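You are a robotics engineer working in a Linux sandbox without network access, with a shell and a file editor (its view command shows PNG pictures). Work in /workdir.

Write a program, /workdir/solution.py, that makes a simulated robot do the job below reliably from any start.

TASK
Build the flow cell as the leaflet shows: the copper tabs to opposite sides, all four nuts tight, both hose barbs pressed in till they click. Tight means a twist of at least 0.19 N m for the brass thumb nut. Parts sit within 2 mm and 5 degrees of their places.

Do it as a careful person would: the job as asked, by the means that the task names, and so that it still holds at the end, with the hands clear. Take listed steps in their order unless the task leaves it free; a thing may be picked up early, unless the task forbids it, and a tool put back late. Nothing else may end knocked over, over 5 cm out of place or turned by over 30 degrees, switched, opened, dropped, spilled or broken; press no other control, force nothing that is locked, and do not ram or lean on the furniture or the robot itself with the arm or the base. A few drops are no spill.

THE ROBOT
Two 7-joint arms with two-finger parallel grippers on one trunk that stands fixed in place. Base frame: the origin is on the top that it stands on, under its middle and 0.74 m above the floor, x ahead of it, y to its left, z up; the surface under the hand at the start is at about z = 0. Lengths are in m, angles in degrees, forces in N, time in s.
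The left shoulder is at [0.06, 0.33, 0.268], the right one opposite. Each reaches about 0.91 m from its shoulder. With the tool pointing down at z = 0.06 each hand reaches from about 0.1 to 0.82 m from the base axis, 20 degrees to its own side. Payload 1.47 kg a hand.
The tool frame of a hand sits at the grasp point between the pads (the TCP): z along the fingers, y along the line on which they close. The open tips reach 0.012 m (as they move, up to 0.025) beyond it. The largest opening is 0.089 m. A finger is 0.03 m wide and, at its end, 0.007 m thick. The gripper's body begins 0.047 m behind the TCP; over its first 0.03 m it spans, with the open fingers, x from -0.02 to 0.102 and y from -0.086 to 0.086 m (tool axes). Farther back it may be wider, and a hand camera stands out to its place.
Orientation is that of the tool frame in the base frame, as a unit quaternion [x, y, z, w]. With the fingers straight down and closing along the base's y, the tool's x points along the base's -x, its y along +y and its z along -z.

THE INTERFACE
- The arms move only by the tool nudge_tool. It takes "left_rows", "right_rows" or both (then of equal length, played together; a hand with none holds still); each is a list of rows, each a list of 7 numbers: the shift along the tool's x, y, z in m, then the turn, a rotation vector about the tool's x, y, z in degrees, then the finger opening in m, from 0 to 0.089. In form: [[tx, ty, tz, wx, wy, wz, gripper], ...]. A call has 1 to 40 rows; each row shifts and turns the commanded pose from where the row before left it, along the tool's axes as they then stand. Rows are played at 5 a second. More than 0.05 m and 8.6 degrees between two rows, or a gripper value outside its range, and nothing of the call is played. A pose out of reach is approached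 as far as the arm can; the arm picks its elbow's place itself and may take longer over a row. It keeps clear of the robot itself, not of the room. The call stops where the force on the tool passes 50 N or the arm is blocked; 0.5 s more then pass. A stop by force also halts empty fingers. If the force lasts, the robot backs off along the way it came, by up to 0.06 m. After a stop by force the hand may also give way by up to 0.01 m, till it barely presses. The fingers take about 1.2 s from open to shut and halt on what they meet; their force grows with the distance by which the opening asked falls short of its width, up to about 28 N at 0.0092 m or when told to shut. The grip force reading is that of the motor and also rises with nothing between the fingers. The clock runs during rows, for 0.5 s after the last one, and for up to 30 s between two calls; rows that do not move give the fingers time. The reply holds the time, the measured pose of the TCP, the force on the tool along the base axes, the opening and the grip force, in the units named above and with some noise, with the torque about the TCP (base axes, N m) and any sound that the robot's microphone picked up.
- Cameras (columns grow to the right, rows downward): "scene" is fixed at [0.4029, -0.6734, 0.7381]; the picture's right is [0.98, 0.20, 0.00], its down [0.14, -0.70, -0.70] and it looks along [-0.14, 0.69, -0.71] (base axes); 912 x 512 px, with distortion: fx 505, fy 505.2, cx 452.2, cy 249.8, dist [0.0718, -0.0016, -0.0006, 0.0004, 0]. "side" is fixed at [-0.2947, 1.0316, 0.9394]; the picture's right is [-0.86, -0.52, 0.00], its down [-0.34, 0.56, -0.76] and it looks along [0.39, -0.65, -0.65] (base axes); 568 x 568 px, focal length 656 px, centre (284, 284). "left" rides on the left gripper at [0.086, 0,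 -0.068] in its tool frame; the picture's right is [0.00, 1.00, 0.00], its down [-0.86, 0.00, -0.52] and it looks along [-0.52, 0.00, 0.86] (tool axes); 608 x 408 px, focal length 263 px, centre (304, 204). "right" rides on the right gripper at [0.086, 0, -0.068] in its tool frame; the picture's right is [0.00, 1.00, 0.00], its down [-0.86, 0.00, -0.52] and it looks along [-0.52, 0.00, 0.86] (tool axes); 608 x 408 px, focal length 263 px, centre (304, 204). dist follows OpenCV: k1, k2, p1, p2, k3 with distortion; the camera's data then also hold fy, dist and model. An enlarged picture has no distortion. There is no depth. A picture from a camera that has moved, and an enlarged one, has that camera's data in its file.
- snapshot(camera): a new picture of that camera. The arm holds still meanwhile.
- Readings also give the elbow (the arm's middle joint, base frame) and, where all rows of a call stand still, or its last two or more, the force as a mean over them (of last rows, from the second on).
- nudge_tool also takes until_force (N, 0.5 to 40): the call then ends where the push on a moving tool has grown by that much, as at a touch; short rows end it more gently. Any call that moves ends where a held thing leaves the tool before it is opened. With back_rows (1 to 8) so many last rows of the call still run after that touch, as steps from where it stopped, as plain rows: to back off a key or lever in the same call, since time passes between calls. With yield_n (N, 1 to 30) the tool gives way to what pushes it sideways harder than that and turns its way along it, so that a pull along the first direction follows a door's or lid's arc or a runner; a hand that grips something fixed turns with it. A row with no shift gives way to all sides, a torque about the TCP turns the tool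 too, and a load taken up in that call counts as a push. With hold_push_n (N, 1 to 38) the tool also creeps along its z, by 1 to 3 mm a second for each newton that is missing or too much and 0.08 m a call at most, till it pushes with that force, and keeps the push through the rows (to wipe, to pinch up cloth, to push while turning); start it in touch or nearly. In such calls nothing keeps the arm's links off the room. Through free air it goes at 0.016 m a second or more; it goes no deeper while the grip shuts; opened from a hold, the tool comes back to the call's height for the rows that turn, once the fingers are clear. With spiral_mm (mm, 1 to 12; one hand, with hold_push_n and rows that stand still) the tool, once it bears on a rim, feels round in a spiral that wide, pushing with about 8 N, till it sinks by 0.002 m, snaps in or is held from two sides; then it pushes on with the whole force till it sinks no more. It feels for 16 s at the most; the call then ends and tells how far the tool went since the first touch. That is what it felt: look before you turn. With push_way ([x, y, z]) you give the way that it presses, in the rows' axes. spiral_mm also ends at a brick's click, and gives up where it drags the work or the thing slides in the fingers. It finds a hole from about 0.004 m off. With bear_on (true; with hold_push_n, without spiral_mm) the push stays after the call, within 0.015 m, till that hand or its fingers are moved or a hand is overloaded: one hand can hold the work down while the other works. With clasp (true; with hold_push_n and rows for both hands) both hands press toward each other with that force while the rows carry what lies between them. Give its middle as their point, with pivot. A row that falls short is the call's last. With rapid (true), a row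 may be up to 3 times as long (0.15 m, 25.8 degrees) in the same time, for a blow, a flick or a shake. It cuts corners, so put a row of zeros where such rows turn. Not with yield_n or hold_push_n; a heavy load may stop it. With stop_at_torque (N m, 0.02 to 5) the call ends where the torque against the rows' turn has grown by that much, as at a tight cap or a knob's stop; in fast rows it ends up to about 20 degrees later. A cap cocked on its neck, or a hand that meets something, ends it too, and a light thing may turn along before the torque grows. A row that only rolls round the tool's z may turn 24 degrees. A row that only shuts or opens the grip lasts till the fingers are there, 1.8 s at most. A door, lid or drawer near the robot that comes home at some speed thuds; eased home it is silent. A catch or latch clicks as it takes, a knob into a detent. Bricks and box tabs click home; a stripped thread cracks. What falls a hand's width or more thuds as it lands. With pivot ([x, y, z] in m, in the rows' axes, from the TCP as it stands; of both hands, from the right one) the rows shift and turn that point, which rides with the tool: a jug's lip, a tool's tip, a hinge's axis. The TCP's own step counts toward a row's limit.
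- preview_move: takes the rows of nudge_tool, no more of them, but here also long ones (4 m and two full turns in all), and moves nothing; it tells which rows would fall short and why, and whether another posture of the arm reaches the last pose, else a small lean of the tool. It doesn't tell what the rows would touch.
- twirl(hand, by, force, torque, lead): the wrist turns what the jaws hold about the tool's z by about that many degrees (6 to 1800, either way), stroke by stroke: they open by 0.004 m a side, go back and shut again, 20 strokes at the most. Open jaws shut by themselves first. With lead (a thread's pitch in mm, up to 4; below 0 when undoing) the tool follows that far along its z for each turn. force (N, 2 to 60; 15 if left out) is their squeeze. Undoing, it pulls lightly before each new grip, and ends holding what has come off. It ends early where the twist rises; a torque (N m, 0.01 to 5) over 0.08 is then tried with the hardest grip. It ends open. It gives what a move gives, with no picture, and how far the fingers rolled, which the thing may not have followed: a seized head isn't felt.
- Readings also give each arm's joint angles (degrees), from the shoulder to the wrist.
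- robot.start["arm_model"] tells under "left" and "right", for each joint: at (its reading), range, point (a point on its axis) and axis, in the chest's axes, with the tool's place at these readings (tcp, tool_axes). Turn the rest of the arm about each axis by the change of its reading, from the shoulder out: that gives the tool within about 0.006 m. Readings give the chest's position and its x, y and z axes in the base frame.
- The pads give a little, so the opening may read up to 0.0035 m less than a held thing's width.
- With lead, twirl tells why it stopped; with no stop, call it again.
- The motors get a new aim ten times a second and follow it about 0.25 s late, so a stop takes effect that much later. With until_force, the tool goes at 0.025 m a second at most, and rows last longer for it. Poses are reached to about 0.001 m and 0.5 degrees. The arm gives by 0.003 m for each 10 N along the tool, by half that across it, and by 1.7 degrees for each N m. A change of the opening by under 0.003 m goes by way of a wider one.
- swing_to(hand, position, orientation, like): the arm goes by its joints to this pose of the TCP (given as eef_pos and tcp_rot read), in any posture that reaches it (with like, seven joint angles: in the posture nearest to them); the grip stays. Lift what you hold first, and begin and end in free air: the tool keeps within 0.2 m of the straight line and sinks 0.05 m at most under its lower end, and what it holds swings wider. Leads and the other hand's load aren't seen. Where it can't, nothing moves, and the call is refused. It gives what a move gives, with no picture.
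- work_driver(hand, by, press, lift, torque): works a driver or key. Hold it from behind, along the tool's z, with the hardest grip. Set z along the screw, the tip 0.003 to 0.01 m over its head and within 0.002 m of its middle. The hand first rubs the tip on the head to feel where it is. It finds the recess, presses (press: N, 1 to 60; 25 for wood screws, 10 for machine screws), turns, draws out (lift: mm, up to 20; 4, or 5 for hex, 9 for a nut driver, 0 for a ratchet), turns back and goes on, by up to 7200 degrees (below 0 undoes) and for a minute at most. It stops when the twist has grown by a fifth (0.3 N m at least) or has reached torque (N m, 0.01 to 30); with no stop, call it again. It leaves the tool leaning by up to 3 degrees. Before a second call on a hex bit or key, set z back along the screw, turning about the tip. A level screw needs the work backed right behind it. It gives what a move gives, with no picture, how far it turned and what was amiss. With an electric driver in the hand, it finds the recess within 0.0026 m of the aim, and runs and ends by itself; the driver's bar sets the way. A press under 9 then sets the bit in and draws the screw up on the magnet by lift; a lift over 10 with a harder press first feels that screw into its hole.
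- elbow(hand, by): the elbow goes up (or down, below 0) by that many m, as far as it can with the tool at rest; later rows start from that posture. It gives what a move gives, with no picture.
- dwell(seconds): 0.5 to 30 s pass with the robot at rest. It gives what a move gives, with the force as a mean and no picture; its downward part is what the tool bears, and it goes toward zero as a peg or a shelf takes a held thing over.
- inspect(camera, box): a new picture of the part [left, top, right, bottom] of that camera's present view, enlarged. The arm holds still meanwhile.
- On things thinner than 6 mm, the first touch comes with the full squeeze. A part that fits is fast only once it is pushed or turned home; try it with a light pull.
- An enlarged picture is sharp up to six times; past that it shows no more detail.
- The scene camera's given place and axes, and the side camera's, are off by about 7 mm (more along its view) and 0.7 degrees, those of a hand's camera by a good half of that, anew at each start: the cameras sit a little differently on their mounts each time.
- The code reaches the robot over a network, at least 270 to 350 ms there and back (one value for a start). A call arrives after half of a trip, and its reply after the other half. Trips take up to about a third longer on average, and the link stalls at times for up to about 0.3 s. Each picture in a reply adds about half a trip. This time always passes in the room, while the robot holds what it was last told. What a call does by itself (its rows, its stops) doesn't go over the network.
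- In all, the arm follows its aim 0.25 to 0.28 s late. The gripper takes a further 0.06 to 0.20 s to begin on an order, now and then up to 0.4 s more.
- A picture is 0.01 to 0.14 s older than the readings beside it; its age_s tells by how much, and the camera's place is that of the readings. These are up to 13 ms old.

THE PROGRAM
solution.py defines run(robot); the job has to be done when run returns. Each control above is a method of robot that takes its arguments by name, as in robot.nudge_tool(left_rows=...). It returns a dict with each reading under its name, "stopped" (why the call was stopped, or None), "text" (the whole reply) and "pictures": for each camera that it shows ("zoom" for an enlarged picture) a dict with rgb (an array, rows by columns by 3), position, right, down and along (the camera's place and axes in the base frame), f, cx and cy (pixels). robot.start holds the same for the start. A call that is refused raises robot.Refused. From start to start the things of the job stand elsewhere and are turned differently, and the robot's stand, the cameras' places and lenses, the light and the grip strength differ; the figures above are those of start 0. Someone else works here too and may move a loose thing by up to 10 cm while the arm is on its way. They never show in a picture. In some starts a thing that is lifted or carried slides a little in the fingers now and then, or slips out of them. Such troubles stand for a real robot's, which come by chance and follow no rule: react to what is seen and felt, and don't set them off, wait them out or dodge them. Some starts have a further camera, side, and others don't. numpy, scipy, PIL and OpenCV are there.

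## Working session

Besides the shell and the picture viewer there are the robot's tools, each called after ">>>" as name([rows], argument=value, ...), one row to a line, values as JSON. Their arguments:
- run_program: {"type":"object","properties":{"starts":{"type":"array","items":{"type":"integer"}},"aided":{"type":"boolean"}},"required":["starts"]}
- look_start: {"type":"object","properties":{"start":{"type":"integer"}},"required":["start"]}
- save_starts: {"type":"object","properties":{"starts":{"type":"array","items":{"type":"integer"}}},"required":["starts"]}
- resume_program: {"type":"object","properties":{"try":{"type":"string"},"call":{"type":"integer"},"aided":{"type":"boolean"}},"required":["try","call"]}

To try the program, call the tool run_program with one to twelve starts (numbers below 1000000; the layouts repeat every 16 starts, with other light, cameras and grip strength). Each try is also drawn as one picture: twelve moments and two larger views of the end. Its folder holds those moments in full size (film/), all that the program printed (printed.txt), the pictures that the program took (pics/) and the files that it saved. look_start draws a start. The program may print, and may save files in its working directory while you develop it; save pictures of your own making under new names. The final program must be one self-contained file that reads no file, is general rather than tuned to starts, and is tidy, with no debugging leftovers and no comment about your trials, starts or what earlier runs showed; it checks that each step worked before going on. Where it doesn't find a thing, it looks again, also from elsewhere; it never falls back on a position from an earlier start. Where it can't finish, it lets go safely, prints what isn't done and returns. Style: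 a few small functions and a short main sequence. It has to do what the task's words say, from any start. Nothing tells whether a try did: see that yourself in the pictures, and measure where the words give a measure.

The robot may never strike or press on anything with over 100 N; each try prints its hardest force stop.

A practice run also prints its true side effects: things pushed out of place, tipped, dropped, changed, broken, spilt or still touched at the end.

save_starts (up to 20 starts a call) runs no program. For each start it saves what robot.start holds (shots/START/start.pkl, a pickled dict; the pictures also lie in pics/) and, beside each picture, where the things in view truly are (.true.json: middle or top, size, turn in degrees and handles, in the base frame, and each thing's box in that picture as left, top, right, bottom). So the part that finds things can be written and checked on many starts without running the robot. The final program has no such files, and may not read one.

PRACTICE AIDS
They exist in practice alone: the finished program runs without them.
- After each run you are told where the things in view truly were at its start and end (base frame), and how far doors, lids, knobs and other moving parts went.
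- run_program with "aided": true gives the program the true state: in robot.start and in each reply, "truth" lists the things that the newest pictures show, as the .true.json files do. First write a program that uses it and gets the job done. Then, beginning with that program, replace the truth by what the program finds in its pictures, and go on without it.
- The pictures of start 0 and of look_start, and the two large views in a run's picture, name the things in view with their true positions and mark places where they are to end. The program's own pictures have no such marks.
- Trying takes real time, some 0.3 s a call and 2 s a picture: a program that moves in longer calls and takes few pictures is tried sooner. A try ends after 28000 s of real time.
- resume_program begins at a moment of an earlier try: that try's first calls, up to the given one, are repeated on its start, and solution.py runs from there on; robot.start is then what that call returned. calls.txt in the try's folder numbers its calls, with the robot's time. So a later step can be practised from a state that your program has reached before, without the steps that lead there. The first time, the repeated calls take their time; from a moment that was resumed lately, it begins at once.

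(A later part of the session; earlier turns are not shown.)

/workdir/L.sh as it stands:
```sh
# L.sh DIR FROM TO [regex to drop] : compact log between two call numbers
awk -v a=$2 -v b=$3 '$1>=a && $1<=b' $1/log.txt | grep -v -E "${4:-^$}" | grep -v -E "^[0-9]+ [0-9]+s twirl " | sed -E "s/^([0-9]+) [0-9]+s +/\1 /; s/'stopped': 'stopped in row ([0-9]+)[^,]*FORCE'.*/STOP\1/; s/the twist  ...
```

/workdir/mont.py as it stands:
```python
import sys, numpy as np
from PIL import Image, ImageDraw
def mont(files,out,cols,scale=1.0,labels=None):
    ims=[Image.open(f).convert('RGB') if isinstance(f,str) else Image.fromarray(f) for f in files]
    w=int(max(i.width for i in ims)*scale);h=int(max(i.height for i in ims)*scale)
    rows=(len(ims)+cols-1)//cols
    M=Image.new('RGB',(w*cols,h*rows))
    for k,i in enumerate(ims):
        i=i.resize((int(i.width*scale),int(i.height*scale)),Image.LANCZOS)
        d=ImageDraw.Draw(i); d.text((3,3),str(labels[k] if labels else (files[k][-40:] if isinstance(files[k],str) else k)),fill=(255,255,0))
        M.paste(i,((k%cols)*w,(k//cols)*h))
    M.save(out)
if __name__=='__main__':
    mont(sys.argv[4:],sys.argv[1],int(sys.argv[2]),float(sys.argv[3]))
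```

View /workdir/v/a.png

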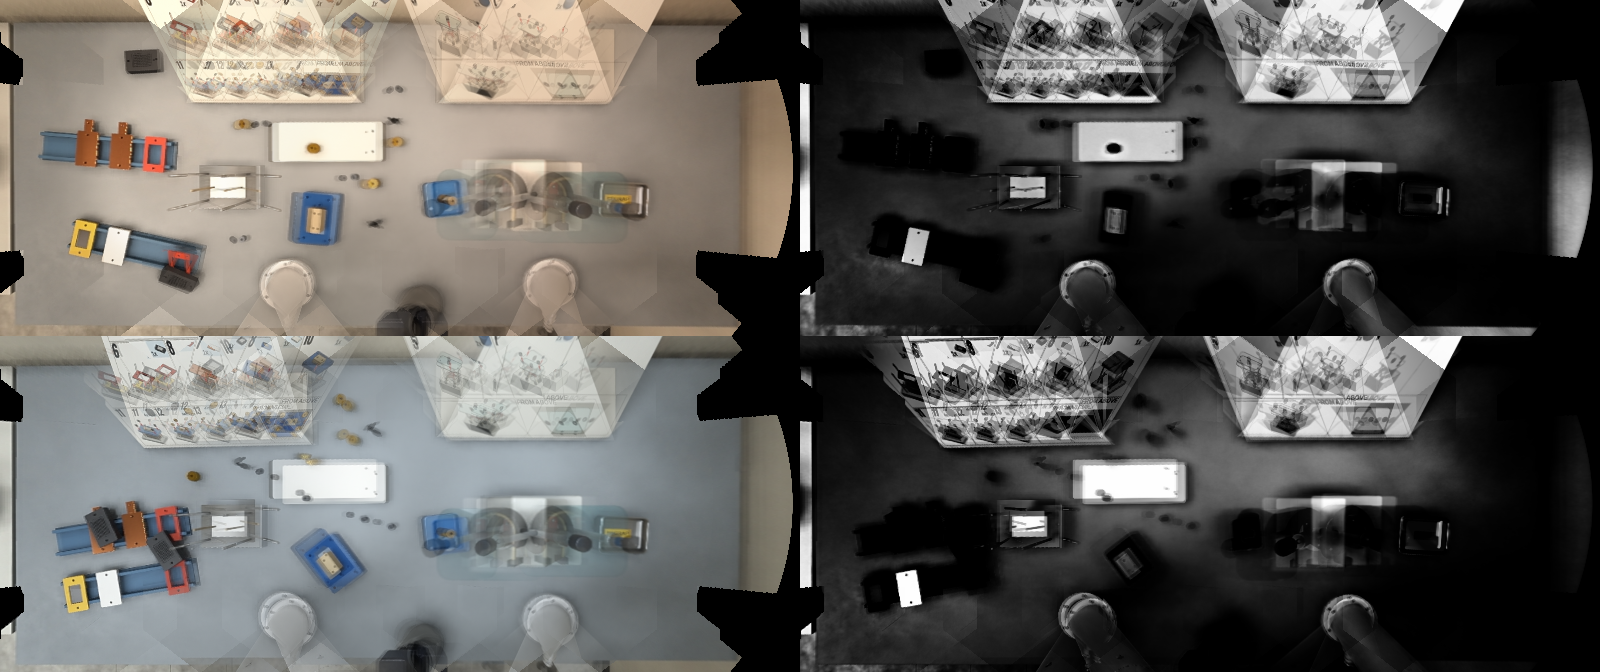

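```bash
cd /workdir && grep -n "TROUBLE" runs/025_start28/log.txt | head -20; W=200 sh L.sh runs/025_start28 95 190 'listed'
```

```text
99:128 242s TROUBLE putting in the collector it is not seen in its place
123:154 290s TROUBLE putting in the graphite the fingers meet something beside it
139:169 317s TROUBLE putting in the graphite the fingers meet something beside it
158:188 347s TROUBLE putting in the graphite the fingers meet something beside it
176:205 378s TROUBLE putting in the graphite the fingers meet something beside it
192:220 403s TROUBLE putting in the graphite the fingers meet something beside it
210:237 434s TROUBLE putting in the graphite the fingers meet something beside it
226:252 458s TROUBLE putting in the graphite the fingers meet something beside it
242:267 483s TROUBLE putting in the graphite the fingers meet something beside it
258:282 510s TROUBLE putting in the graphite the fingers meet something beside it
274:297 535s TROUBLE putting in the graphite the fingers meet something beside it
278:299 538s TROUBLE putting in the graphite the right hand has no place to look from
282:301 542s TROUBLE putting in the graphite the right hand has no place to look from
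96 l nudge 13 (370.3 47.7 156.5 y160.0 t11.1) F [-0.1 -0.4 -0.2] w89.0/0 J [130 -57 -74 138 -68 72 -109] 
97 sighted graphite [(447.5 20.0 0.0 y156.0 t0.0) (495.0 2.5 0.0 y162.0 t0.0) (292.5 150.0 13.0 y114.0 t0.0)]
98 measured [[(450.4 22.4 -0.5 y155.8 t0.0) 0.994 graphite]]
98 ==== collector (435.0 240.0 13.0 y6.0 t0.0)
100 l nudge 11 (371.1 187.1 165.6 y-139.9 t10.9) F [0.3 0.2 0.3] w89.0/0 J [102 -54 -62 146 -59 78 -65] 
101 sighted collector [(442.5 247.5 0.0 y6.0 t0.0) (435.0 340.0 0.0 y6.0 t0.0) (492.5 250.0 0.0 y0.0 t0.0)]
104 l nudge 13 (484.0 174.3 152.1 y-60.1 t10.8) F [-0.5 -0.1 -0.5] w89.0/0 J [132 -34 -99 116 -39 74 -9] 
105 sighted collector [(427.5 325.0 13.0 y6.0 t0.0) (442.5 250.0 0.0 y6.0 t0.0) (492.5 245.0 0.0 y162.0 t0.0)]
106 measured [[(434.4 240.7 13.2 y5.3 t0.0) 0.953 collector]]
106 excess inf
106 plan left 0.000 (0.0 0.0 20.3 y-0.0 t0.0) 0.052 True (434.4 240.7 33.6 y5.3 t0.0)
108 l nudge 12 (434.3 241.6 108.3 y5.3 t0.3) F [0.4 0. 0. ] w61.8/0 J [91 -21 -78 143 -30 46 41] 
109 hover (434.4 240.4 13.7 y5.4 t0.1) 0.967
110 l nudge 3 (433.6 240.1 57.6 y5.2 t0.4) F [-0.7 -1. 0.4] w61.8/0 
111 l nudge 6 {uf4} (434.5 240.9 37.4 y5.2 t0.4) F [-0.4 0.5 0.5] w61.8/0 J [121 -20 -111 144 -36 33 45] 
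112 l nudge 6 {uf4} (434.2 241.0 33.5 y5.3 t0.4) F [-0.3 -0.3 0.2] w61.8/0 J [122 -21 -112 145 -37 33 45] 
112 early -0.054
113 l nudge 2 (434.2 241.0 33.6 y5.3 t0.4) F [ 0.7 -0.6 0.6] w51.8/28 
114 l nudge 4 (434.5 241.3 43.2 y5.3 t0.4) F [ 0. -0.4 -1.1] w51.8/28 
115 l nudge 2 (433.7 239.8 74.4 y5.3 t0.4) F [ 0.3 -1. -1.2] w51.8/28 
117 l nudge 15 (311.5 -19.2 130.0 y89.8 t0.4) F [-1.3 -1.1 -1.1] w51.8/28 J [97 1 -42 134 0 46 144] 
118 mark (310.8 -20.0 -0.5 y90.0 t0.0) 0.590
118 cell collector (0.5 -1.4 111.1 y-0.4 t0.1) 0.829 world (312.2 -19.5 111.1 y89.6 t0.1) moved 1.637
119 l nudge 5 {uf6} (310.7 -18.8 92.7 y90.2 t0.4) F [ 0. 0.2 -1.7] w51.8/28 J [95 6 -41 136 6 39 140] 
120 mark (310.7 -19.8 -0.2 y89.8 t0.0) 0.752
120 cell collector (0.7 -0.7 73.4 y0.4 t0.4) 0.980 world (311.4 -19.1 73.4 y90.1 t0.4) moved 0.430
121 l nudge 2 (310.2 -19.5 90.4 y90.3 t0.4) F [-0.4 -0.2 -1.6] w51.8/28 
122 l nudge 9 {uf8} (310.1 -19.8 83.3 y89.7 t0.4) F [-0.9 -0.4 -1.3] w51.8/28 J [100 9 -45 136 9 38 137] 
122 entry (-0.3 -0.1 64.0 y-0.1 t0.0)
123 l nudge 15 {uf10} (310.2 -20.0 42.5 y89.8 t0.2) F [-2.2 0.6 0. ] w51.8/27 J [96 16 -40 137 19 32 131] 
124 l nudge 10 {uf5} (310.3 -19.7 41.0 y89.9 t0.2) F [-1.3 0.6 0.1] w51.8/27 J [96 16 -40 137 19 32 131] {STOP3
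124 seated (0.1 -0.1 21.7 y0.1 t0.2) False
125 l nudge 2 (311.4 -20.8 40.9 y89.9 t0.2) F [-0.1 -0.6 -0.2] w58.5/0 
126 l nudge 4 (310.7 -19.7 55.2 y89.9 t0.3) F [ 0.1 -1. 0.5] w58.5/0 
127 l nudge 4 (311.9 -19.9 150.5 y89.9 t0.5) F [-0.7 0.3 -0.4] w58.5/0 
128 mark (310.9 -20.0 -0.2 y89.9 t0.0) 0.919
128 cell collector (1.0 -0.4 20.9 y0.0 t0.5) 0.870 world (311.4 -19.0 20.9 y89.9 t0.5) moved 2.216
128 excess 1.931
128 TROUBLE putting in the collector it is not seen in its place
128 ==== collector (311.4 -19.0 20.9 y89.9 t0.0)
130 l nudge 25 (194.8 621.7 348.8 y64.9 t0.1) F [ 0.2 -0.1 -0.1] w58.5/0 J [50 -87 -36 117 -55 134 68] 
132 r nudge 21 (389.8 -49.5 170.0 y-20.2 t10.8) F [-0.2 0.6 0. ] w88.8/0 J [-62 -26 90 122 36 71 30] 
133 sighted collector [(293.9 -14.0 0.0 y90.0 t0.0) (316.4 -59.0 13.0 y114.0 t0.0) (293.9 36.0 0.0 y90.0 t0.0)]
136 r nudge 11 (380.3 -5.4 162.1 y40.1 t10.9) F [-1.4 -0.2 0.5] w88.8/0 J [-72 -25 110 114 24 71 -13] 
137 sighted collector [(306.4 -21.5 13.0 y90.0 t0.0) (296.4 28.5 0.0 y90.0 t0.0) (296.4 -71.5 0.0 y-90.0 t0.0)]
138 measured [[(310.3 -20.6 18.4 y90.4 t0.0) 0.887 collector]]
138 excess -0.565
138 ==== graphite (483.8 406.4 -0.7 y-85.7 t0.0)
140 r nudge 23 (193.0 -620.5 347.4 y-65.1 t0.1) F [ 0.4 -0.3 -0.8] w88.8/0 J [-68 -31 2 126 1 85 -2] 
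141 l elbow 0 {'by': 0.2} (195.7 621.2 348.5 y64.9 t0.0) F [0. 0.8 0.2] w58.5/0 
143 l nudge 14 (548.0 457.9 155.3 y39.8 t10.6) F [ 0.5 1. -0.7] w88.9/0 J [4 20 -23 104 12 68 16] 
144 sighted graphite [(493.8 418.9 13.0 y96.0 t0.0) (486.3 368.9 0.0 y84.0 t0.0) (326.3 318.9 0.0 y96.0 t0.0)]
147 l nudge 13 (556.5 364.0 170.5 y-40.1 t10.8) F [-0.3 -0.5 -0.2] w88.9/0 J [8 15 -10 107 -5 66 -39] 
148 sighted graphite [(493.8 416.4 13.0 y96.0 t0.0) (326.3 308.9 0.0 y96.0 t0.0) (486.3 366.4 0.0 y72.0 t0.0)]
149 measured [[(483.9 406.3 -0.4 y94.3 t0.0) 1.000 graphite]]
149 excess inf
149 plan left 0.000 (0.0 0.0 26.3 y-0.0 t0.0) 0.052 True (483.9 406.3 25.9 y94.3 t0.0)
151 l nudge 20 (483.0 405.2 102.1 y94.5 t0.0) F [0. 0.5 0. ] w62.1/0 J [11 4 -21 136 2 41 83] 
152 hover (484.1 406.8 1.1 y94.2 t0.5) 0.981
153 l nudge 3 (482.8 407.6 51.0 y94.3 t0.0) F [0.5 0. 0. ] w62.1/0 
154 l nudge 6 {uf4} (484.6 405.7 34.6 y94.3 t0.2) F [-0.3 -0.3 1.4] w62.1/0 J [9 14 -19 137 9 30 78] {STOP6
154 early 8.739
154 TROUBLE putting in the graphite the fingers meet something beside it
155 l nudge 4 (484.8 405.9 64.2 y94.4 t0.0) F [-0.5 0.3 0.7] w62.1/0 
156 l nudge 2 (484.1 406.5 93.7 y94.4 t0.1) F [ 0.7 -0.3 -0.3] w62.1/0 
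156 ==== graphite (483.9 406.3 -0.4 y94.3 t0.0)
158 l nudge 9 (420.0 459.6 155.9 y140.2 t11.0) F [-0.1 1. 0.1] w88.8/0 J [1 -16 -25 146 5 43 113] 
159 sighted graphite [(473.9 416.3 13.0 y96.0 t0.0) (486.4 366.3 0.0 y96.0 t0.0) (468.9 466.3 13.0 y96.0 t0.0)]
162 l nudge 39 (410.1 363.2 170.1 y-140.1 t11.1) F [-0.2 -0.4 0.3] w88.8/0 J [37 -31 -38 152 -35 50 -116] 
163 sighted graphite [(481.4 408.8 0.0 y96.0 t0.0) (486.4 358.8 0.0 y96.0 t0.0) (478.9 458.8 0.0 y96.0 t0.0)]
164 measured [[(484.1 406.3 -0.5 y94.1 t0.0) 0.736 graphite]]
164 excess inf
164 plan left 0.000 (0.0 0.0 26.3 y180.0 t0.0) 0.052 True (484.1 406.3 25.8 y-85.9 t0.0)
166 l nudge 10 (483.5 406.3 101.6 y-85.9 t0.2) F [-0.9 0. 0.8] w62.3/0 J [38 6 -48 135 6 41 -100] 
167 hover (484.1 405.9 0.6 y94.3 t0.5) 0.987
168 l nudge 3 (482.7 406.4 50.2 y-85.9 t0.2) F [ 0.6 -0.7 0.1] w62.3/0 
169 l nudge 6 {uf4} (485.1 405.5 34.6 y-85.9 t0.1) F [0.1 0.1 0.8] w62.3/0 J [33 18 -42 136 23 32 -112] {STOP6
169 early 8.757
169 TROUBLE putting in the graphite the fingers meet something beside it
170 l nudge 4 (485.1 405.8 64.0 y-85.8 t0.2) F [ 0.1 -0.1 0.1] w62.3/0 
171 l nudge 2 (483.6 405.9 94.1 y-85.9 t0.2) F [ 0.7 -0.8 -0.8] w62.3/0 
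171 ==== graphite (484.1 406.3 -0.5 y94.1 t0.0)
173 l nudge 6 (468.1 325.2 156.9 y-99.9 t10.8) F [-0.1 -0.1 -0.3] w88.9/0 J [45 -8 -39 137 -21 51 -80] 
174 sighted graphite [(481.6 388.8 13.0 y96.0 t0.0) (479.1 438.8 0.0 y96.0 t0.0) (486.6 338.8 13.0 y96.0 t0.0)]
177 l nudge 13 (559.7 359.2 169.9 y-20.0 t10.9) F [ 0.4 0. -0.8] w88.9/0 J [38 22 -45 104 12 70 -31] 
178 sighted graphite [(481.6 388.8 13.0 y96.0 t0.0) (326.6 321.3 0.0 y96.0 t0.0) (486.6 438.8 0.0 y24.0 t0.0)]
179 measured [[(471.8 405.4 17.9 y95.7 t35.2) 0.464 graphite]]
181 l nudge 14 (524.2 460.8 169.8 y59.8 t10.9) F [-0.6 0.5 0. ] w88.9/0 J [36 23 -62 110 28 71 22] 
182 sighted graphite [(484.6 403.5 -0.1 y96.5 t0.2)]
183 measured [[(483.8 406.4 -0.7 y94.3 t0.0) 0.972 graphite]]
183 excess inf
183 plan left 0.000 (0.0 0.0 26.3 y-0.0 t0.0) 0.052 True (483.8 406.4 25.6 y94.3 t0.0)
185 l nudge 8 (483.0 407.2 100.1 y94.1 t0.2) F [-0.6 0.5 -0.6] w62.0/0 J [66 17 -76 134 25 44 66] 
186 hover (483.9 407.0 1.0 y94.2 t0.4) 0.994
187 l nudge 3 (484.0 407.7 50.1 y94.5 t0.1) F [ 0.2 0.4 -0.5] w62.0/0 
188 l nudge 6 {uf4} (485.5 405.3 34.7 y94.5 t0.1) F [ 0.2 -0.6 0.8] w62.0/0 J [49 26 -58 135 38 37 57] {STOP6
188 early 9.067
188 TROUBLE putting in the graphite the fingers meet something beside it
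189 l nudge 5 (484.6 404.5 63.9 y94.5 t0.1) F [ 0.3 -0.1 0.4] w62.0/0 J [56 22 -65 135 32 40 61] 
190 l nudge 2 (483.3 404.4 93.9 y94.5 t0.1) F [-0.4 0. -0.1] w62.0/0 
190 ==== graphite (483.8 406.4 -0.7 y94.3 t0.0)
```

```bash
cd /workdir && python3 mont.py v/a.png 3 1 runs/025_start28/k*_14[89]_*.jpg runs/025_start28/k*_152_*.jpg runs/025_start28/k*_164_*.jpg runs/025_start28/k*_167_*.jpg; grep -c . runs/025_start28/log.txt; grep "plan\|early" runs/025_start28/log.txt | cut -c1-150
```

```text
284
106 202s plan left 0.000 (0.0 0.0 20.3 y-0.0 t0.0) 0.052 True (434.4 240.7 33.6 y5.3 t0.0)
112 214s early -0.054
149 278s plan left 0.000 (0.0 0.0 26.3 y-0.0 t0.0) 0.052 True (483.9 406.3 25.9 y94.3 t0.0)
154 290s early 8.739
164 306s plan left 0.000 (0.0 0.0 26.3 y180.0 t0.0) 0.052 True (484.1 406.3 25.8 y-85.9 t0.0)
169 317s early 8.757
183 335s plan left 0.000 (0.0 0.0 26.3 y-0.0 t0.0) 0.052 True (483.8 406.4 25.6 y94.3 t0.0)
188 347s early 9.067
198 360s plan left 0.000 (0.0 0.0 26.3 y180.0 t0.0) 0.052 True (484.1 406.5 25.4 y-85.8 t0.0)
205 378s early 9.260
215 390s plan left 3.720 (-9.5 -0.0 30.8 y-0.0 t30.0) 0.052 True (484.6 397.0 30.2 y94.3 t30.0)
220 403s early 10.378
230 415s plan left 3.720 (-9.5 0.0 30.8 y180.0 t30.0) 0.052 True (484.9 397.0 30.0 y-85.8 t30.0)
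237 434s early 10.963
247 446s plan left 3.720 (9.5 0.0 30.8 y180.0 t30.0) 0.052 True (483.2 416.0 30.0 y-85.8 t30.0)
252 458s early 10.440
262 470s plan left 3.720 (9.5 0.0 30.8 y-0.0 t30.0) 0.052 True (483.1 415.9 30.1 y94.3 t30.0)
267 483s early 10.895
277 500s plan left 0.000 (0.0 0.0 26.3 y180.0 t0.0) 0.052 True (483.8 406.4 25.8 y-85.9 t0.0)
282 510s early 8.778
292 522s plan left 0.000 (0.0 0.0 26.3 y-0.0 t0.0) 0.052 True (483.8 406.4 25.8 y94.3 t0.0)
297 535s early 8.840
```

View /workdir/v/a.png

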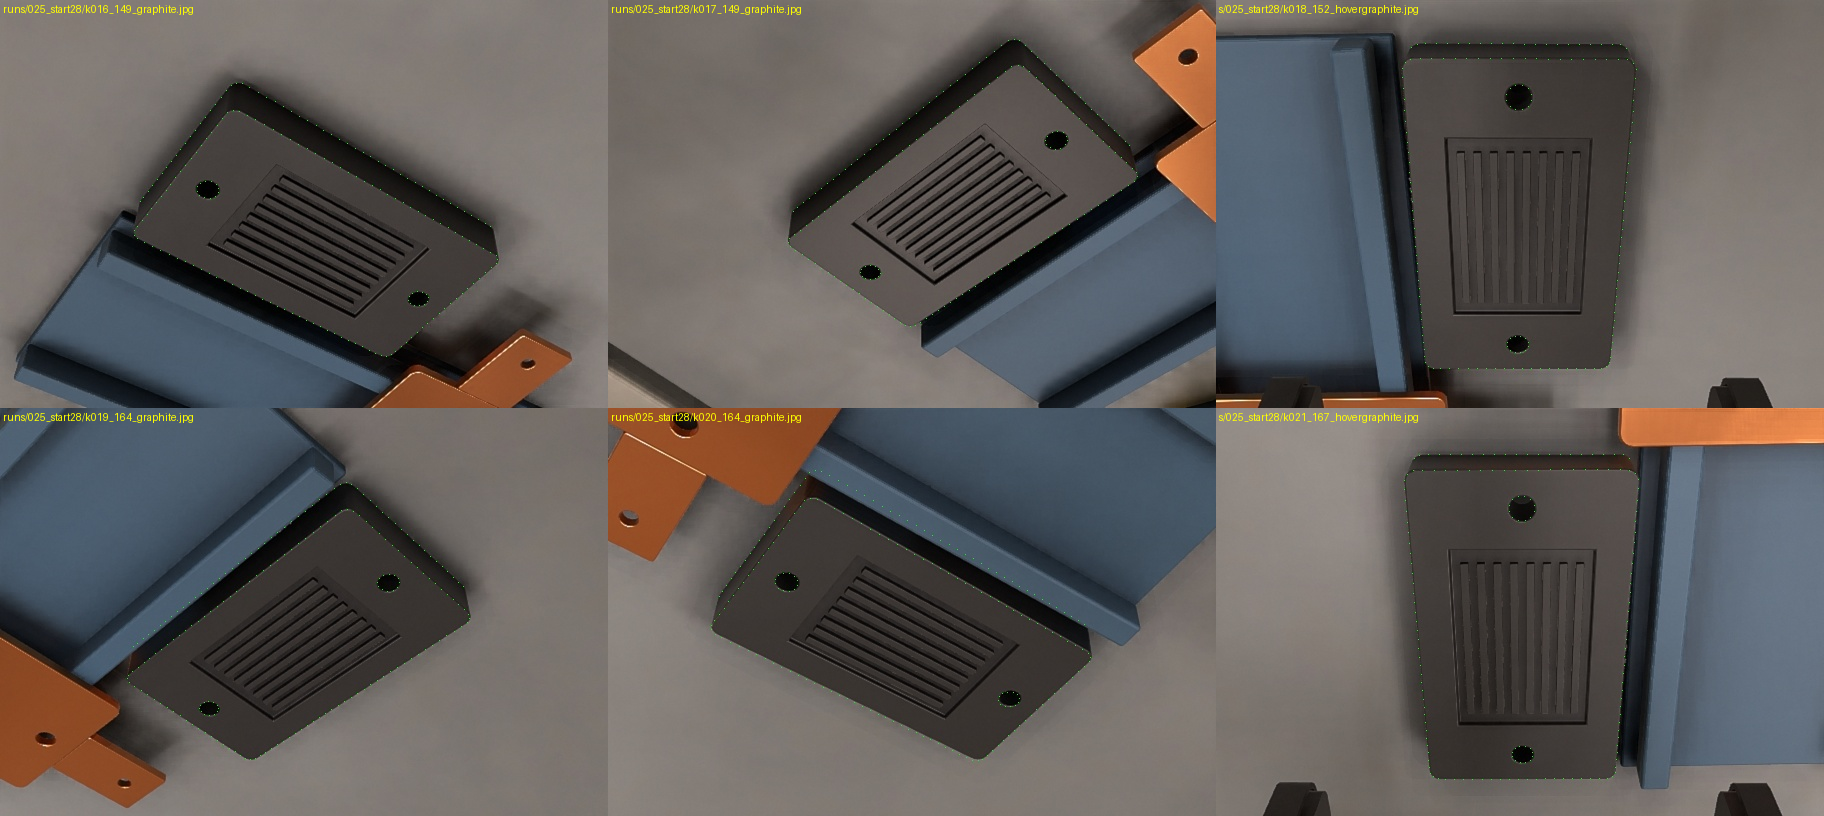

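```bash
cd /workdir && grep -n "TROUBLE" runs/025_start30/log.txt | cut -c1-120 | head -8; n=$(grep -m1 TROUBLE runs/025_start30/log.txt | cut -d' ' -f1); W=200 sh L.sh runs/025_start30 $((n-22)) $((n+62)) 'listed|sighted'
```

```text
93:121 241s TROUBLE putting in the collector the left hand was stopped in row 27 (left hand): the force on the tool pass
126:155 300s TROUBLE putting in the collector the base is not made out
182:209 400s TROUBLE putting in the collector it is not seen in its place
189:216 409s TROUBLE putting in the collector the right hand finds no way
253:277 522s TROUBLE putting in the gasket it slipped out of the fingers
273:296 549s TROUBLE putting in the gasket the fingers meet something beside it
290:312 572s TROUBLE putting in the gasket the fingers meet something beside it
307:328 596s TROUBLE putting in the gasket the fingers meet something beside it
100 l nudge 14 (352.2 730.0 152.5 y179.9 t11.0) F [-0.5 -0.8 -0.1] w88.5/0 J [-40 7 -17 124 16 45 112] 
102 measured [[(432.1 741.8 13.7 y-5.0 t0.0) 0.971 collector]]
102 excess inf
102 plan left 0.000 (0.0 0.0 20.3 y180.0 t0.0) 0.052 True (432.1 741.8 34.1 y175.0 t0.0)
104 l nudge 6 (432.4 741.5 109.4 y175.1 t0.1) F [ 0.1 -0.7 0.2] w61.8/0 J [-37 24 -12 106 6 51 123] 
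105 hover (432.4 741.9 14.2 y-5.0 t0.3) 0.962
106 l nudge 3 (431.3 742.4 58.1 y175.2 t0.2) F [ 0.4 0.1 -0.2] w61.8/0 
107 l nudge 6 {uf4} (432.4 741.9 39.0 y175.2 t0.1) F [-0.5 0.6 0.2] w61.8/0 J [-38 32 -11 108 9 42 122] 
108 l nudge 6 {uf4} (432.6 741.9 33.2 y175.2 t0.1) F [0. 0.7 0.8] w61.8/0 J [-38 32 -11 108 9 41 121] 
108 early -0.854
109 l nudge 2 (432.7 741.9 33.7 y175.1 t0.1) F [0.8 0.2 0.3] w51.9/27 
110 l nudge 4 (432.5 742.0 44.0 y175.1 t0.1) F [ 0.2 0.5 -1.5] w51.9/27 
111 l nudge 2 (432.6 741.4 73.7 y175.1 t0.1) F [-0.3 0.7 -1.4] w51.9/27 
113 l nudge 38 (308.6 380.8 131.7 y-89.6 t0.0) F [ 0.3 -0.7 -1.4] w51.9/27 J [-11 -38 0 166 0 51 -101] 
114 mark (309.4 380.5 -0.7 y90.3 t0.0) 0.660
114 cell collector (1.0 1.4 107.9 y0.1 t4.3) 0.985 world (308.0 381.5 107.9 y90.4 t4.3) moved 4.105
115 l nudge 5 {uf6} (309.6 380.5 98.4 y-89.6 t0.0) F [-0.3 0.3 -1.6] w51.9/27 J [-11 -32 -1 169 -1 43 -101] 
116 mark (309.3 380.5 -0.6 y90.3 t0.0) 0.804
116 cell collector (0.5 0.2 74.7 y0.2 t4.2) 0.924 world (309.1 380.9 74.7 y90.6 t4.2) moved 0.345
117 l nudge 2 (309.8 380.5 95.4 y-90.1 t0.0) F [-1.4 -0.8 -0.9] w51.9/27 
118 l nudge 9 {uf8} (309.7 380.1 87.0 y-90.1 t0.0) F [ 0. 0.3 -2.2] w51.9/27 J [-11 -30 -1 170 -1 40 -101] 
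118 entry (0.1 0.1 63.3 y-0.2 t0.0)
119 l nudge 15 {uf10} (309.6 379.6 48.3 y-90.1 t0.0) F [ 0.4 0.2 -1.8] w51.9/27 J [-10 -20 -1 172 -1 28 -101] 
120 l nudge 11 {uf5} (305.1 379.7 46.7 y-89.8 t0.3) F [-13.5 -1.2 13.8] w40.0/18 J [-10 -20 -1 173 -1 28 -101] {STOP7
120 seated (-0.4 4.7 23.0 y-0.0 t0.3) False
121 l nudge 38 (302.6 379.4 47.2 y-89.5 t2.4) F [ 0. -0.2 1.6] w12.4/3 J [-10 -20 -2 171 -2 31 -100] {'stopped': 'stopped in row 27 (left hand): the force on the tool passed its limit at 50 N (the rea
121 TROUBLE putting in the collector the left hand was stopped in row 27 (left hand): the force on the tool passed its limit at 50 N (the readings are from after the stop); the commanded pose is now t
122 l nudge 2 (305.7 379.9 46.2 y-89.7 t1.8) F [-0.5 -0.1 8.5] w0.0/22 {'stops so far': '1, the hardest at 50 N'} 
123 l nudge 2 (305.7 379.9 46.2 y-89.7 t1.8) F [0.4 0.5 8. ] w0.0/22 {'stops so far': '1, the hardest at 50 N'} 
124 l nudge 2 (305.2 379.9 46.0 y-89.7 t1.8) F [-0.6 -0.1 -0.7] w57.5/0 {'stops so far': '1, the hardest at 50 N'} 
125 l nudge 4 (303.7 378.8 57.1 y-89.7 t1.8) F [-0.3 0.6 -1. ] w57.5/0 {'stops so far': '1, the hardest at 50 N'} 
126 l nudge 2 (303.8 378.7 97.4 y-89.7 t1.8) F [-0.2 0.6 -0.2] w57.5/0 {'stops so far': '1, the hardest at 50 N'} 
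126 ==== collector (304.5 380.3 35.0 y90.5 t0.0)
128 l nudge 23 (194.9 621.5 346.0 y65.0 t0.2) F [ 0.3 0.9 -0.7] w57.5/0 J [-64 -30 -1 126 -1 85 0] {'stops so far': '1, the hardest at 50 N'} 
129 preview right hand(row 12: joint 7 at its end; short by 0.018 m and 6.0 degrees; another posture of the arm reaches the last pose)
130 r nudge 6 (195.9 -620.5 248.8 y-65.0 t0.1) F [ 0.1 -0.1 -0.2] w88.9/0 J [-162 71 127 136 -50 99 49] {'stops so far': '1, the hardest at 50 N'} 
131 r swing 0 (247.4 -524.2 248.3 y21.5 t2.4) F [-0.7 0. 0.2] w88.9/0 J [-132 90 134 141 -53 119 -3] {'stops so far': '1, the hardest at 50 N'} 
132 r swing 0 (329.2 -305.5 247.6 y107.8 t5.3) F [ 0. -0.6 -0.3] w88.9/0 J [-75 94 136 141 -56 125 -34] {'stops so far': '1, the hardest at 50 N'} 
133 r swing 0 (228.7 -119.4 248.5 y-166.5 t8.2) F [-0.2 -0.5 0.1] w88.9/0 J [-14 -78 44 150 44 92 173] {'stops so far': '1, the hardest at 50 N'} 
134 r swing 0 (189.2 -14.6 247.3 y-80.0 t10.5) F [ 0.8 -1. 0.5] w88.9/0 J [55 -34 8 146 12 60 136] {'stops so far': '1, the hardest at 50 N'} 
136 r nudge 12 (318.9 298.3 187.5 y-80.0 t10.9) F [0.4 0.2 0.2] w88.9/0 J [58 38 12 74 -1 60 147] {'stops so far': '1, the hardest at 50 N'} 
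140 r nudge 6 (308.1 263.0 203.7 y-99.9 t11.1) F [-0.3 -0.3 -0.5] w88.9/0 J [61 27 7 88 -1 54 167] {'stops so far': '1, the hardest at 50 N'} 
142 measured [[(316.5 380.5 18.3 y91.6 t0.0) 0.873 collector]]
142 excess inf
142 plan right 1.500 (3.9 -0.0 23.4 y-0.0 t15.0) 0.052 True (316.4 384.4 41.7 y91.6 t15.0)
144 r nudge 28 (317.1 365.1 113.7 y91.5 t15.1) F [0.1 0.8 0.2] w62.0/0 J [49 58 35 61 -28 55 -11] {'stops so far': '1, the hardest at 50 N'} 
145 hover (316.7 380.2 20.4 y91.5 t0.1) 0.907
146 r nudge 3 (316.5 378.1 63.6 y91.5 t14.8) F [0.6 0.5 0.3] w62.0/0 {'stops so far': '1, the hardest at 50 N'} 
147 r nudge 6 {uf4} (316.1 382.8 47.0 y91.5 t15.0) F [-0.7 -0.7 0.1] w62.0/0 J [53 67 32 53 -29 52 -12] {'stops so far': '1, the hardest at 50 N'} 
148 r nudge 7 {uf4} (316.0 384.0 41.5 y91.5 t15.0) F [-1. 0.2 0. ] w62.0/0 J [54 68 32 52 -29 52 -12] {'stops so far': '1, the hardest at 50 N'} 
148 early -0.117
149 r nudge 2 (316.2 384.0 42.0 y91.5 t14.9) F [-1. 1.1 1.2] w52.1/28 {'stops so far': '1, the hardest at 50 N'} 
150 r nudge 4 (315.4 382.6 41.8 y91.6 t14.6) F [ 0.4 3.8 -10.6] w52.1/28 {'stops so far': '1, the hardest at 50 N'} 
151 r nudge 8 (316.6 384.4 146.0 y91.5 t14.9) F [-0.2 -0.3 -1.8] w52.1/27 J [55 62 34 46 -26 64 -14] {'stops so far': '1, the hardest at 50 N'} 
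152 r elbow 0 {'by': 0.2} (316.6 384.6 146.1 y91.5 t14.9) F [ 0. -0.8 -1.5] w52.1/27 {'right hand out of reach, approached as far as the arm can': 'row 1', 'stops so far': '1, the hardest at 50 N'} 
154 r nudge 4 (309.7 384.6 137.4 y90.4 t14.9) F [ 0.6 -0.2 -1.3] w52.1/26 {'stops so far': '1, the hardest at 50 N'} 
155 mark (308.5 380.6 0.2 y90.6 t0.0) 0.256
155 TROUBLE putting in the collector the base is not made out
156 r nudge 2 (309.6 384.7 137.1 y90.4 t14.9) F [ 0. -0.6 -0.7] w52.1/28 {'stops so far': '1, the hardest at 50 N'} 
157 r nudge 4 (309.0 383.9 147.0 y90.4 t14.9) F [ 0.2 0.2 -0.9] w52.1/27 {'stops so far': '1, the hardest at 50 N'} 
158 r nudge 2 (308.9 385.0 157.3 y90.4 t14.9) F [-0.8 -0.3 -1.9] w52.1/27 {'stops so far': '1, the hardest at 50 N'} 
158 set down 1.848 (301.8 193.0 25.4 y60.0 t15.0)
159 r elbow 0 {'by': 0.2} (308.9 384.7 156.9 y90.4 t14.9) F [-0.7 -1.3 -1.8] w52.1/27 {'right hand out of reach, approached as far as the arm can': 'row 1', 'stops so far': '1, the hardest at 50 N'} 
161 r nudge 9 (302.0 194.2 64.9 y60.2 t15.2) F [ 0.9 0. -1.8] w52.1/27 J [49 26 16 117 -20 23 20] {'stops so far': '1, the hardest at 50 N'} 
162 r nudge 11 {uf4} (301.7 192.3 26.8 y60.2 t15.2) F [ 0.3 -0.1 -0.7] w52.1/27 J [51 31 13 118 -23 18 22] {'stops so far': '1, the hardest at 50 N'} 
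163 r nudge 6 {uf4} (301.5 192.6 26.1 y60.2 t15.2) F [ 0.5 0.1 -0.4] w52.1/27 J [51 31 13 117 -23 18 22] {STOP3
164 r nudge 2 (301.5 192.5 26.0 y60.2 t15.2) F [-0.5 0.2 -0.2] w58.3/0 {'stops so far': '1, the hardest at 50 N'} 
165 r nudge 4 (300.1 189.6 38.9 y60.2 t15.2) F [-0.1 -0.1 -0.6] w58.3/0 {'stops so far': '1, the hardest at 50 N'} 
166 r nudge 2 (300.6 188.9 78.7 y60.0 t15.0) F [0.2 0.8 0.8] w58.3/0 {'stops so far': '1, the hardest at 50 N'} 
168 r nudge 21 (324.0 298.9 197.1 y-80.2 t10.7) F [ 0.5 -0.1 0.3] w88.5/0 J [67 38 -3 72 9 62 142] {'stops so far': '1, the hardest at 50 N'} 
172 r nudge 6 (341.2 321.8 196.8 y-60.2 t10.9) F [-0.1 -0.1 -0.6] w88.5/0 J [63 50 2 51 8 74 122] {'stops so far': '1, the hardest at 50 N'} 
174 measured [[(293.6 398.1 -3.6 y2.5 t0.0) 0.203 base]]
175 r elbow 0 {'by': 0.2} (341.0 321.7 196.4 y-60.2 t10.8) F [ 0.2 -0.1 -0.3] w88.5/0 {'right hand out of reach, approached as far as the arm can': 'row 1', 'stops so far': '1, the hardest at 50 N'} 
177 r nudge 8 (290.5 310.8 197.1 y-100.0 t10.8) F [ 0.1 -0.3 0.8] w88.5/0 J [75 36 -8 75 7 58 166] {'stops so far': '1, the hardest at 50 N'} 
179 measured [[(313.6 377.9 -0.0 y91.8 t0.0) 0.874 base]]
179 ==== collector (299.8 189.6 2.4 y60.2 t0.2)
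181 r nudge 9 (314.0 107.3 153.1 y-80.0 t10.8) F [ 0.2 -0.6 -0.2] w88.5/0 J [64 7 -6 124 12 42 129] {'stops so far': '1, the hardest at 50 N'} 
```

View /workdir/runs/025_start30/film.png

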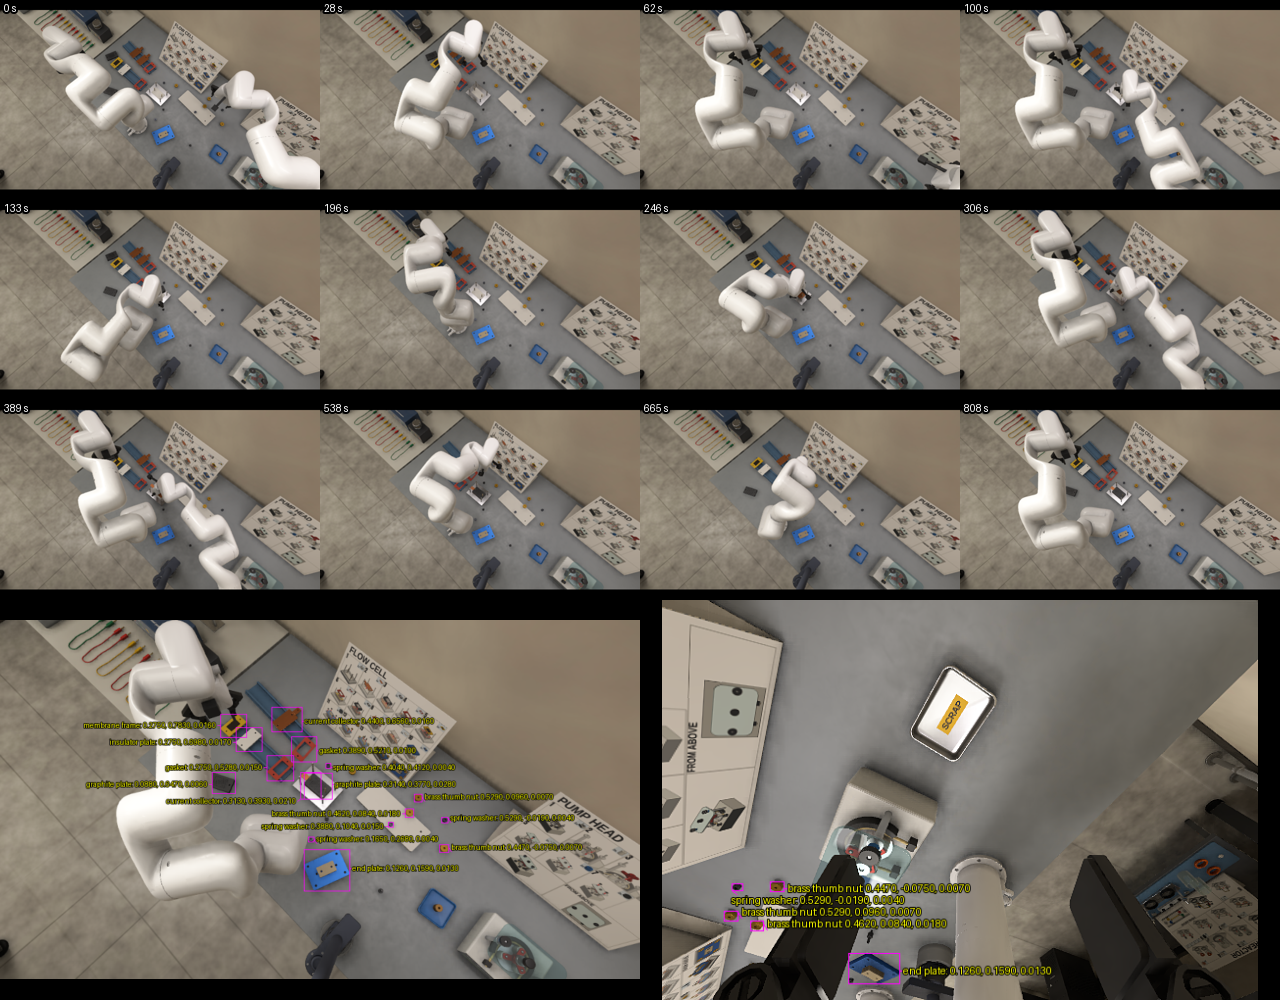

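```bash
cd /workdir && W=170 sh L.sh runs/025_start30 196 470 'listed|sighted|^[0-9]+ [0-9]+s +[lr] ' | head -80; python3 mont.py v/a.png 3 1 runs/025_start30/k*_28[0-9]_*.jpg runs/025_start30/k*_29[0-5]_*.jpg
```

```text
199 mark (314.2 377.4 -0.1 y91.9 t0.0) 0.602
199 cell collector (-0.5 0.7 111.7 y-0.6 t0.7) 0.905 world (313.5 376.9 111.7 y91.3 t0.7) moved 0.491
201 mark (313.9 377.4 0.1 y91.8 t0.0) 0.788
201 cell collector (0.1 -0.2 74.5 y-0.1 t0.9) 0.827 world (314.1 377.5 74.5 y91.7 t0.9) moved 0.448
203 entry (0.1 -0.2 64.2 y-0.1 t0.0)
205 seated (0.7 0.1 19.9 y-0.1 t0.0) False
209 mark (313.9 377.4 -0.5 y91.8 t0.0) 0.878
209 cell collector (1.4 -0.0 20.8 y0.6 t0.1) 0.927 world (313.9 378.8 20.8 y92.4 t0.1) moved 2.255
209 excess 1.800
209 TROUBLE putting in the collector it is not seen in its place
209 ==== collector (313.9 378.8 20.8 y92.4 t0.0)
216 preview right hand(row 2: the arm is stretched; short by 0.006 m and 6.0 degrees; no clear posture reaches the last pose from here; it does with the tool turned by [2
216 TROUBLE putting in the collector the right hand finds no way
216 ==== collector (311.4 378.8 13.0 y90.0 t0.0)
225 measured [[(313.6 378.1 19.5 y92.5 t0.0) 0.960 collector]]
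225 excess 0.504
225 ==== graphite (290.1 860.5 -0.4 y160.2 t0.0)
236 measured [[(289.9 860.7 -0.5 y160.2 t0.0) 0.997 graphite]]
236 excess inf
236 plan left 1.440 (24.0 0.0 26.3 y-0.0 t0.0) 0.052 True (267.4 868.9 25.8 y160.2 t0.0)
239 hover (289.6 860.8 0.5 y160.2 t0.4) 0.994
242 early 0.675
248 mark (313.2 378.1 -0.9 y92.1 t0.0) 0.690
248 cell graphite (1.5 -1.1 112.8 y180.0 t0.2) 0.949 world (314.3 379.6 112.8 y-87.9 t0.2) moved 2.000
250 mark (313.5 378.2 -0.6 y91.9 t0.0) 0.872
250 cell graphite (-0.4 0.0 75.5 y-179.8 t0.3) 0.914 world (313.5 377.8 75.5 y-87.8 t0.3) moved 0.247
252 entry (0.0 -0.3 64.8 y179.8 t0.0)
254 seated (-0.2 -0.1 22.2 y-179.8 t0.0) False
258 mark (313.4 378.0 -0.5 y91.9 t0.0) 0.894
258 cell graphite (-0.7 -0.3 21.9 y-179.8 t0.1) 0.966 world (313.7 377.3 21.9 y-87.9 t0.1) moved 0.820
258 excess -0.146
258 ==== gasket (417.5 572.5 13.0 y174.0 t0.0)
266 measured [[(417.1 572.6 13.7 y175.1 t0.0) 0.981 gasket]]
266 excess inf
266 plan left 0.000 (0.0 0.0 20.3 y180.0 t0.0) 0.052 True (417.1 572.6 34.0 y-4.9 t0.0)
269 hover (417.8 572.8 14.8 y175.0 t0.3) 1.000
272 early -0.127
277 TROUBLE putting in the gasket it slipped out of the fingers
282 ==== gasket (384.7 509.7 35.0 y-153.3 t0.0)
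290 measured [[(387.9 522.1 7.9 y5.3 t19.2) 0.990 gasket]]
290 excess inf
290 plan left 0.000 (0.0 0.0 20.3 y-0.0 t0.0) 0.052 True (388.5 515.4 27.0 y5.3 t19.2)
293 hover (388.5 521.7 8.8 y5.3 t19.0) 0.978
296 early 4.521
296 TROUBLE putting in the gasket the fingers meet something beside it
298 ==== gasket (387.9 522.1 7.9 y5.3 t19.2)
306 measured [[(388.2 521.8 8.2 y5.3 t18.9) 0.986 gasket]]
306 excess inf
306 plan left 1.440 (24.0 0.0 20.3 y180.0 t0.0) 0.052 True (412.7 517.4 27.4 y-174.7 t18.9)
309 hover (387.5 521.2 8.8 y5.3 t19.0) 1.000
312 early 4.574
312 TROUBLE putting in the gasket the fingers meet something beside it
314 ==== gasket (388.2 521.8 8.2 y5.3 t18.9)
322 measured [[(387.8 522.2 8.4 y5.3 t18.9) 0.975 gasket]]
322 excess inf
322 plan left 3.720 (-9.5 0.0 24.8 y180.0 t30.0) 0.052 True (379.2 513.3 31.9 y-164.1 t35.1)
325 hover (388.1 521.3 9.2 y5.2 t18.7) 1.000
328 early 4.536
328 TROUBLE putting in the gasket the fingers meet something beside it
330 ==== gasket (387.8 522.2 8.4 y5.3 t18.9)
338 measured [[(387.9 521.7 8.3 y5.2 t18.8) 0.975 gasket]]
338 excess inf
338 plan left 3.720 (9.5 0.0 24.8 y-0.0 t30.0) 0.052 True (398.2 514.6 31.8 y-5.3 t34.8)
341 hover (387.9 521.3 9.2 y5.2 t18.8) 1.000
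344 early 4.664
344 TROUBLE putting in the gasket the fingers meet something beside it
346 ==== gasket (387.9 521.7 8.3 y5.2 t18.8)
354 measured [[(388.1 521.9 8.1 y5.3 t18.9) 0.942 gasket]]
354 excess inf
354 plan left 0.000 (0.0 0.0 20.3 y-0.0 t0.0) 0.052 True (388.8 515.3 27.3 y5.3 t18.9)
357 hover (388.6 522.0 8.8 y5.3 t19.0) 0.982
360 early 4.126
360 TROUBLE putting in the gasket the fingers meet something beside it
362 ==== gasket (388.1 521.9 8.1 y5.3 t18.9)
370 measured [[(388.2 522.2 8.2 y5.3 t18.9) 0.992 gasket]]
370 excess inf
370 plan left 0.000 (0.0 0.0 20.3 y180.0 t0.0) 0.052 True (388.9 515.7 27.5 y-174.7 t18.9)
373 hover (387.8 521.5 8.9 y5.4 t19.0) 1.000
376 early 4.196
376 TROUBLE putting in the gasket the fingers meet something beside itTraceback (most recent call last):
  File "/workdir/mont.py", line 14, in <module>
    mont(sys.argv[4:],sys.argv[1],int(sys.argv[2]),float(sys.argv[3]))
    ~~~~^^^^^^^^^^^^^^^^^^^^^^^^^^^^^^^^^^^^^^^^^^^^^^^^^^^^^^^^^^^^^^
  File "/workdir/mont.py", line 4, in mont
    ims=[Image.open(f).convert('RGB') if isinstance(f,str) else Image.fromarray(f) for f in files]
         ~~~~~~~~~~^^^
    fp = builtins.open(filename, "rb")
FileNotFoundError: [Errno 2] No such file or directory: 'runs/025_start30/k*_28[0-9]_*.jpg'
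```

View /workdir/v/a.png

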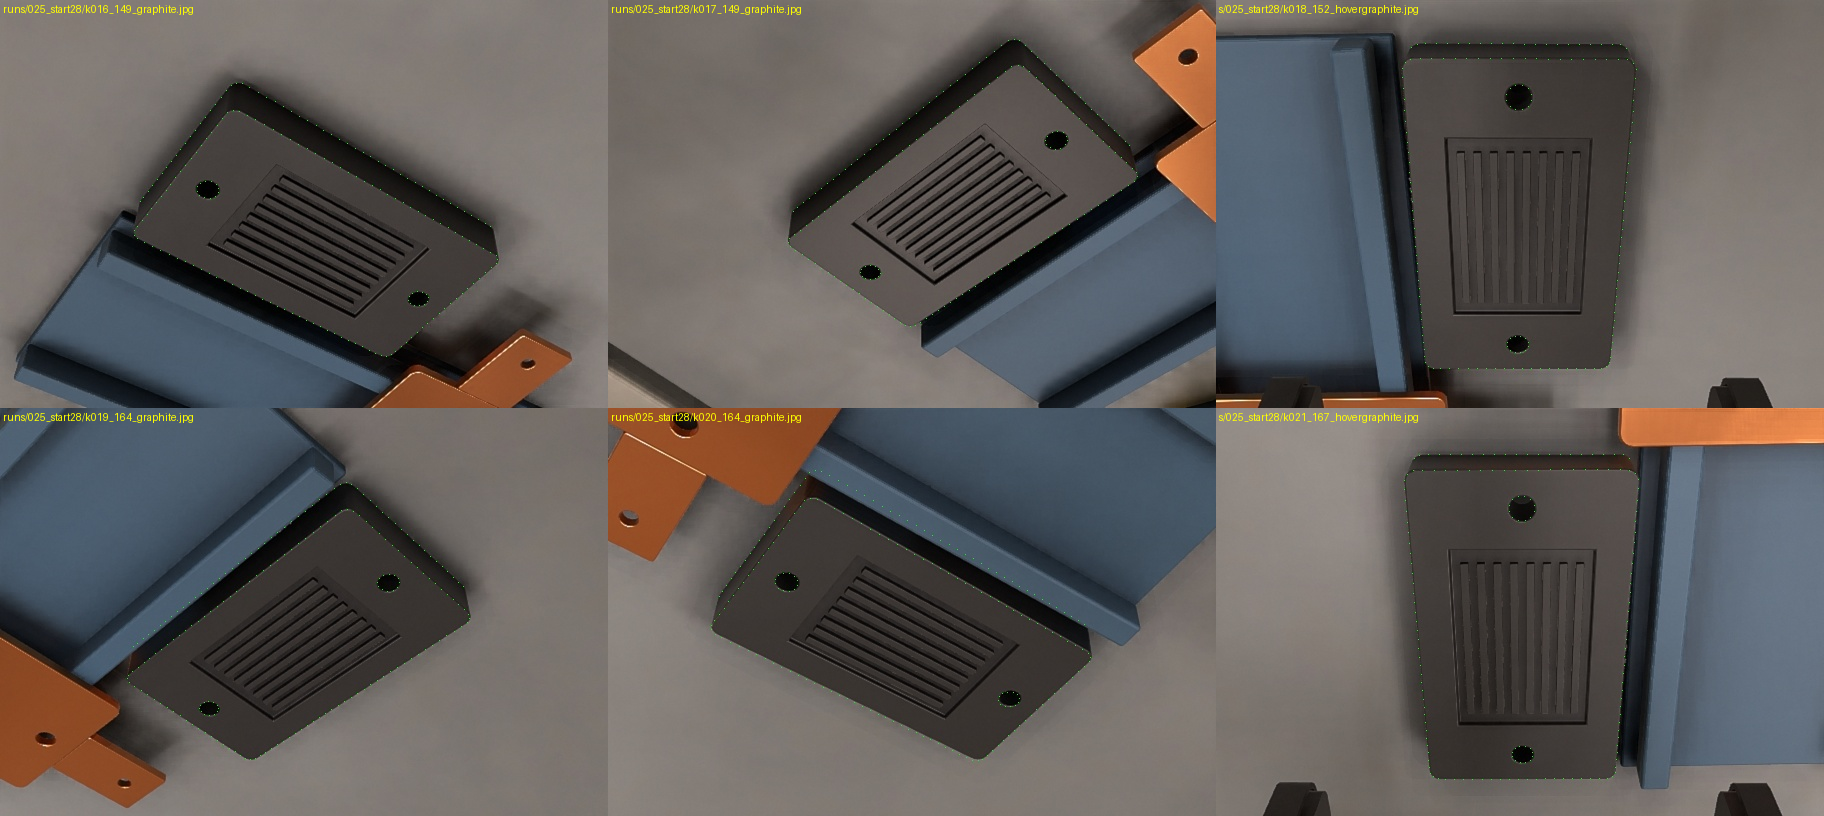

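```bash
cd /workdir && cat > K.py <<'E'
# K.py DIR cols scale n1 n2 a-b ... : montage of sketches by call number
import sys,glob,os
from mont import mont
d,cols,scale,*ns=sys.argv[1:];fs=[]
for n in ns:
    a,b=(n.split('-')*2)[:2]
    fs+=[f for f in sorted(glob.glob(f'runs/{d}/k*.jpg')) if int(a)<=int(os.path.basename(f).split('_')[1])<=int(b)]
mont(fs,'v/a.png',int(cols),float(scale))
E
python3 K.py 025_start30 3 .9 290-295 114-116
```

```text
(no output)
```

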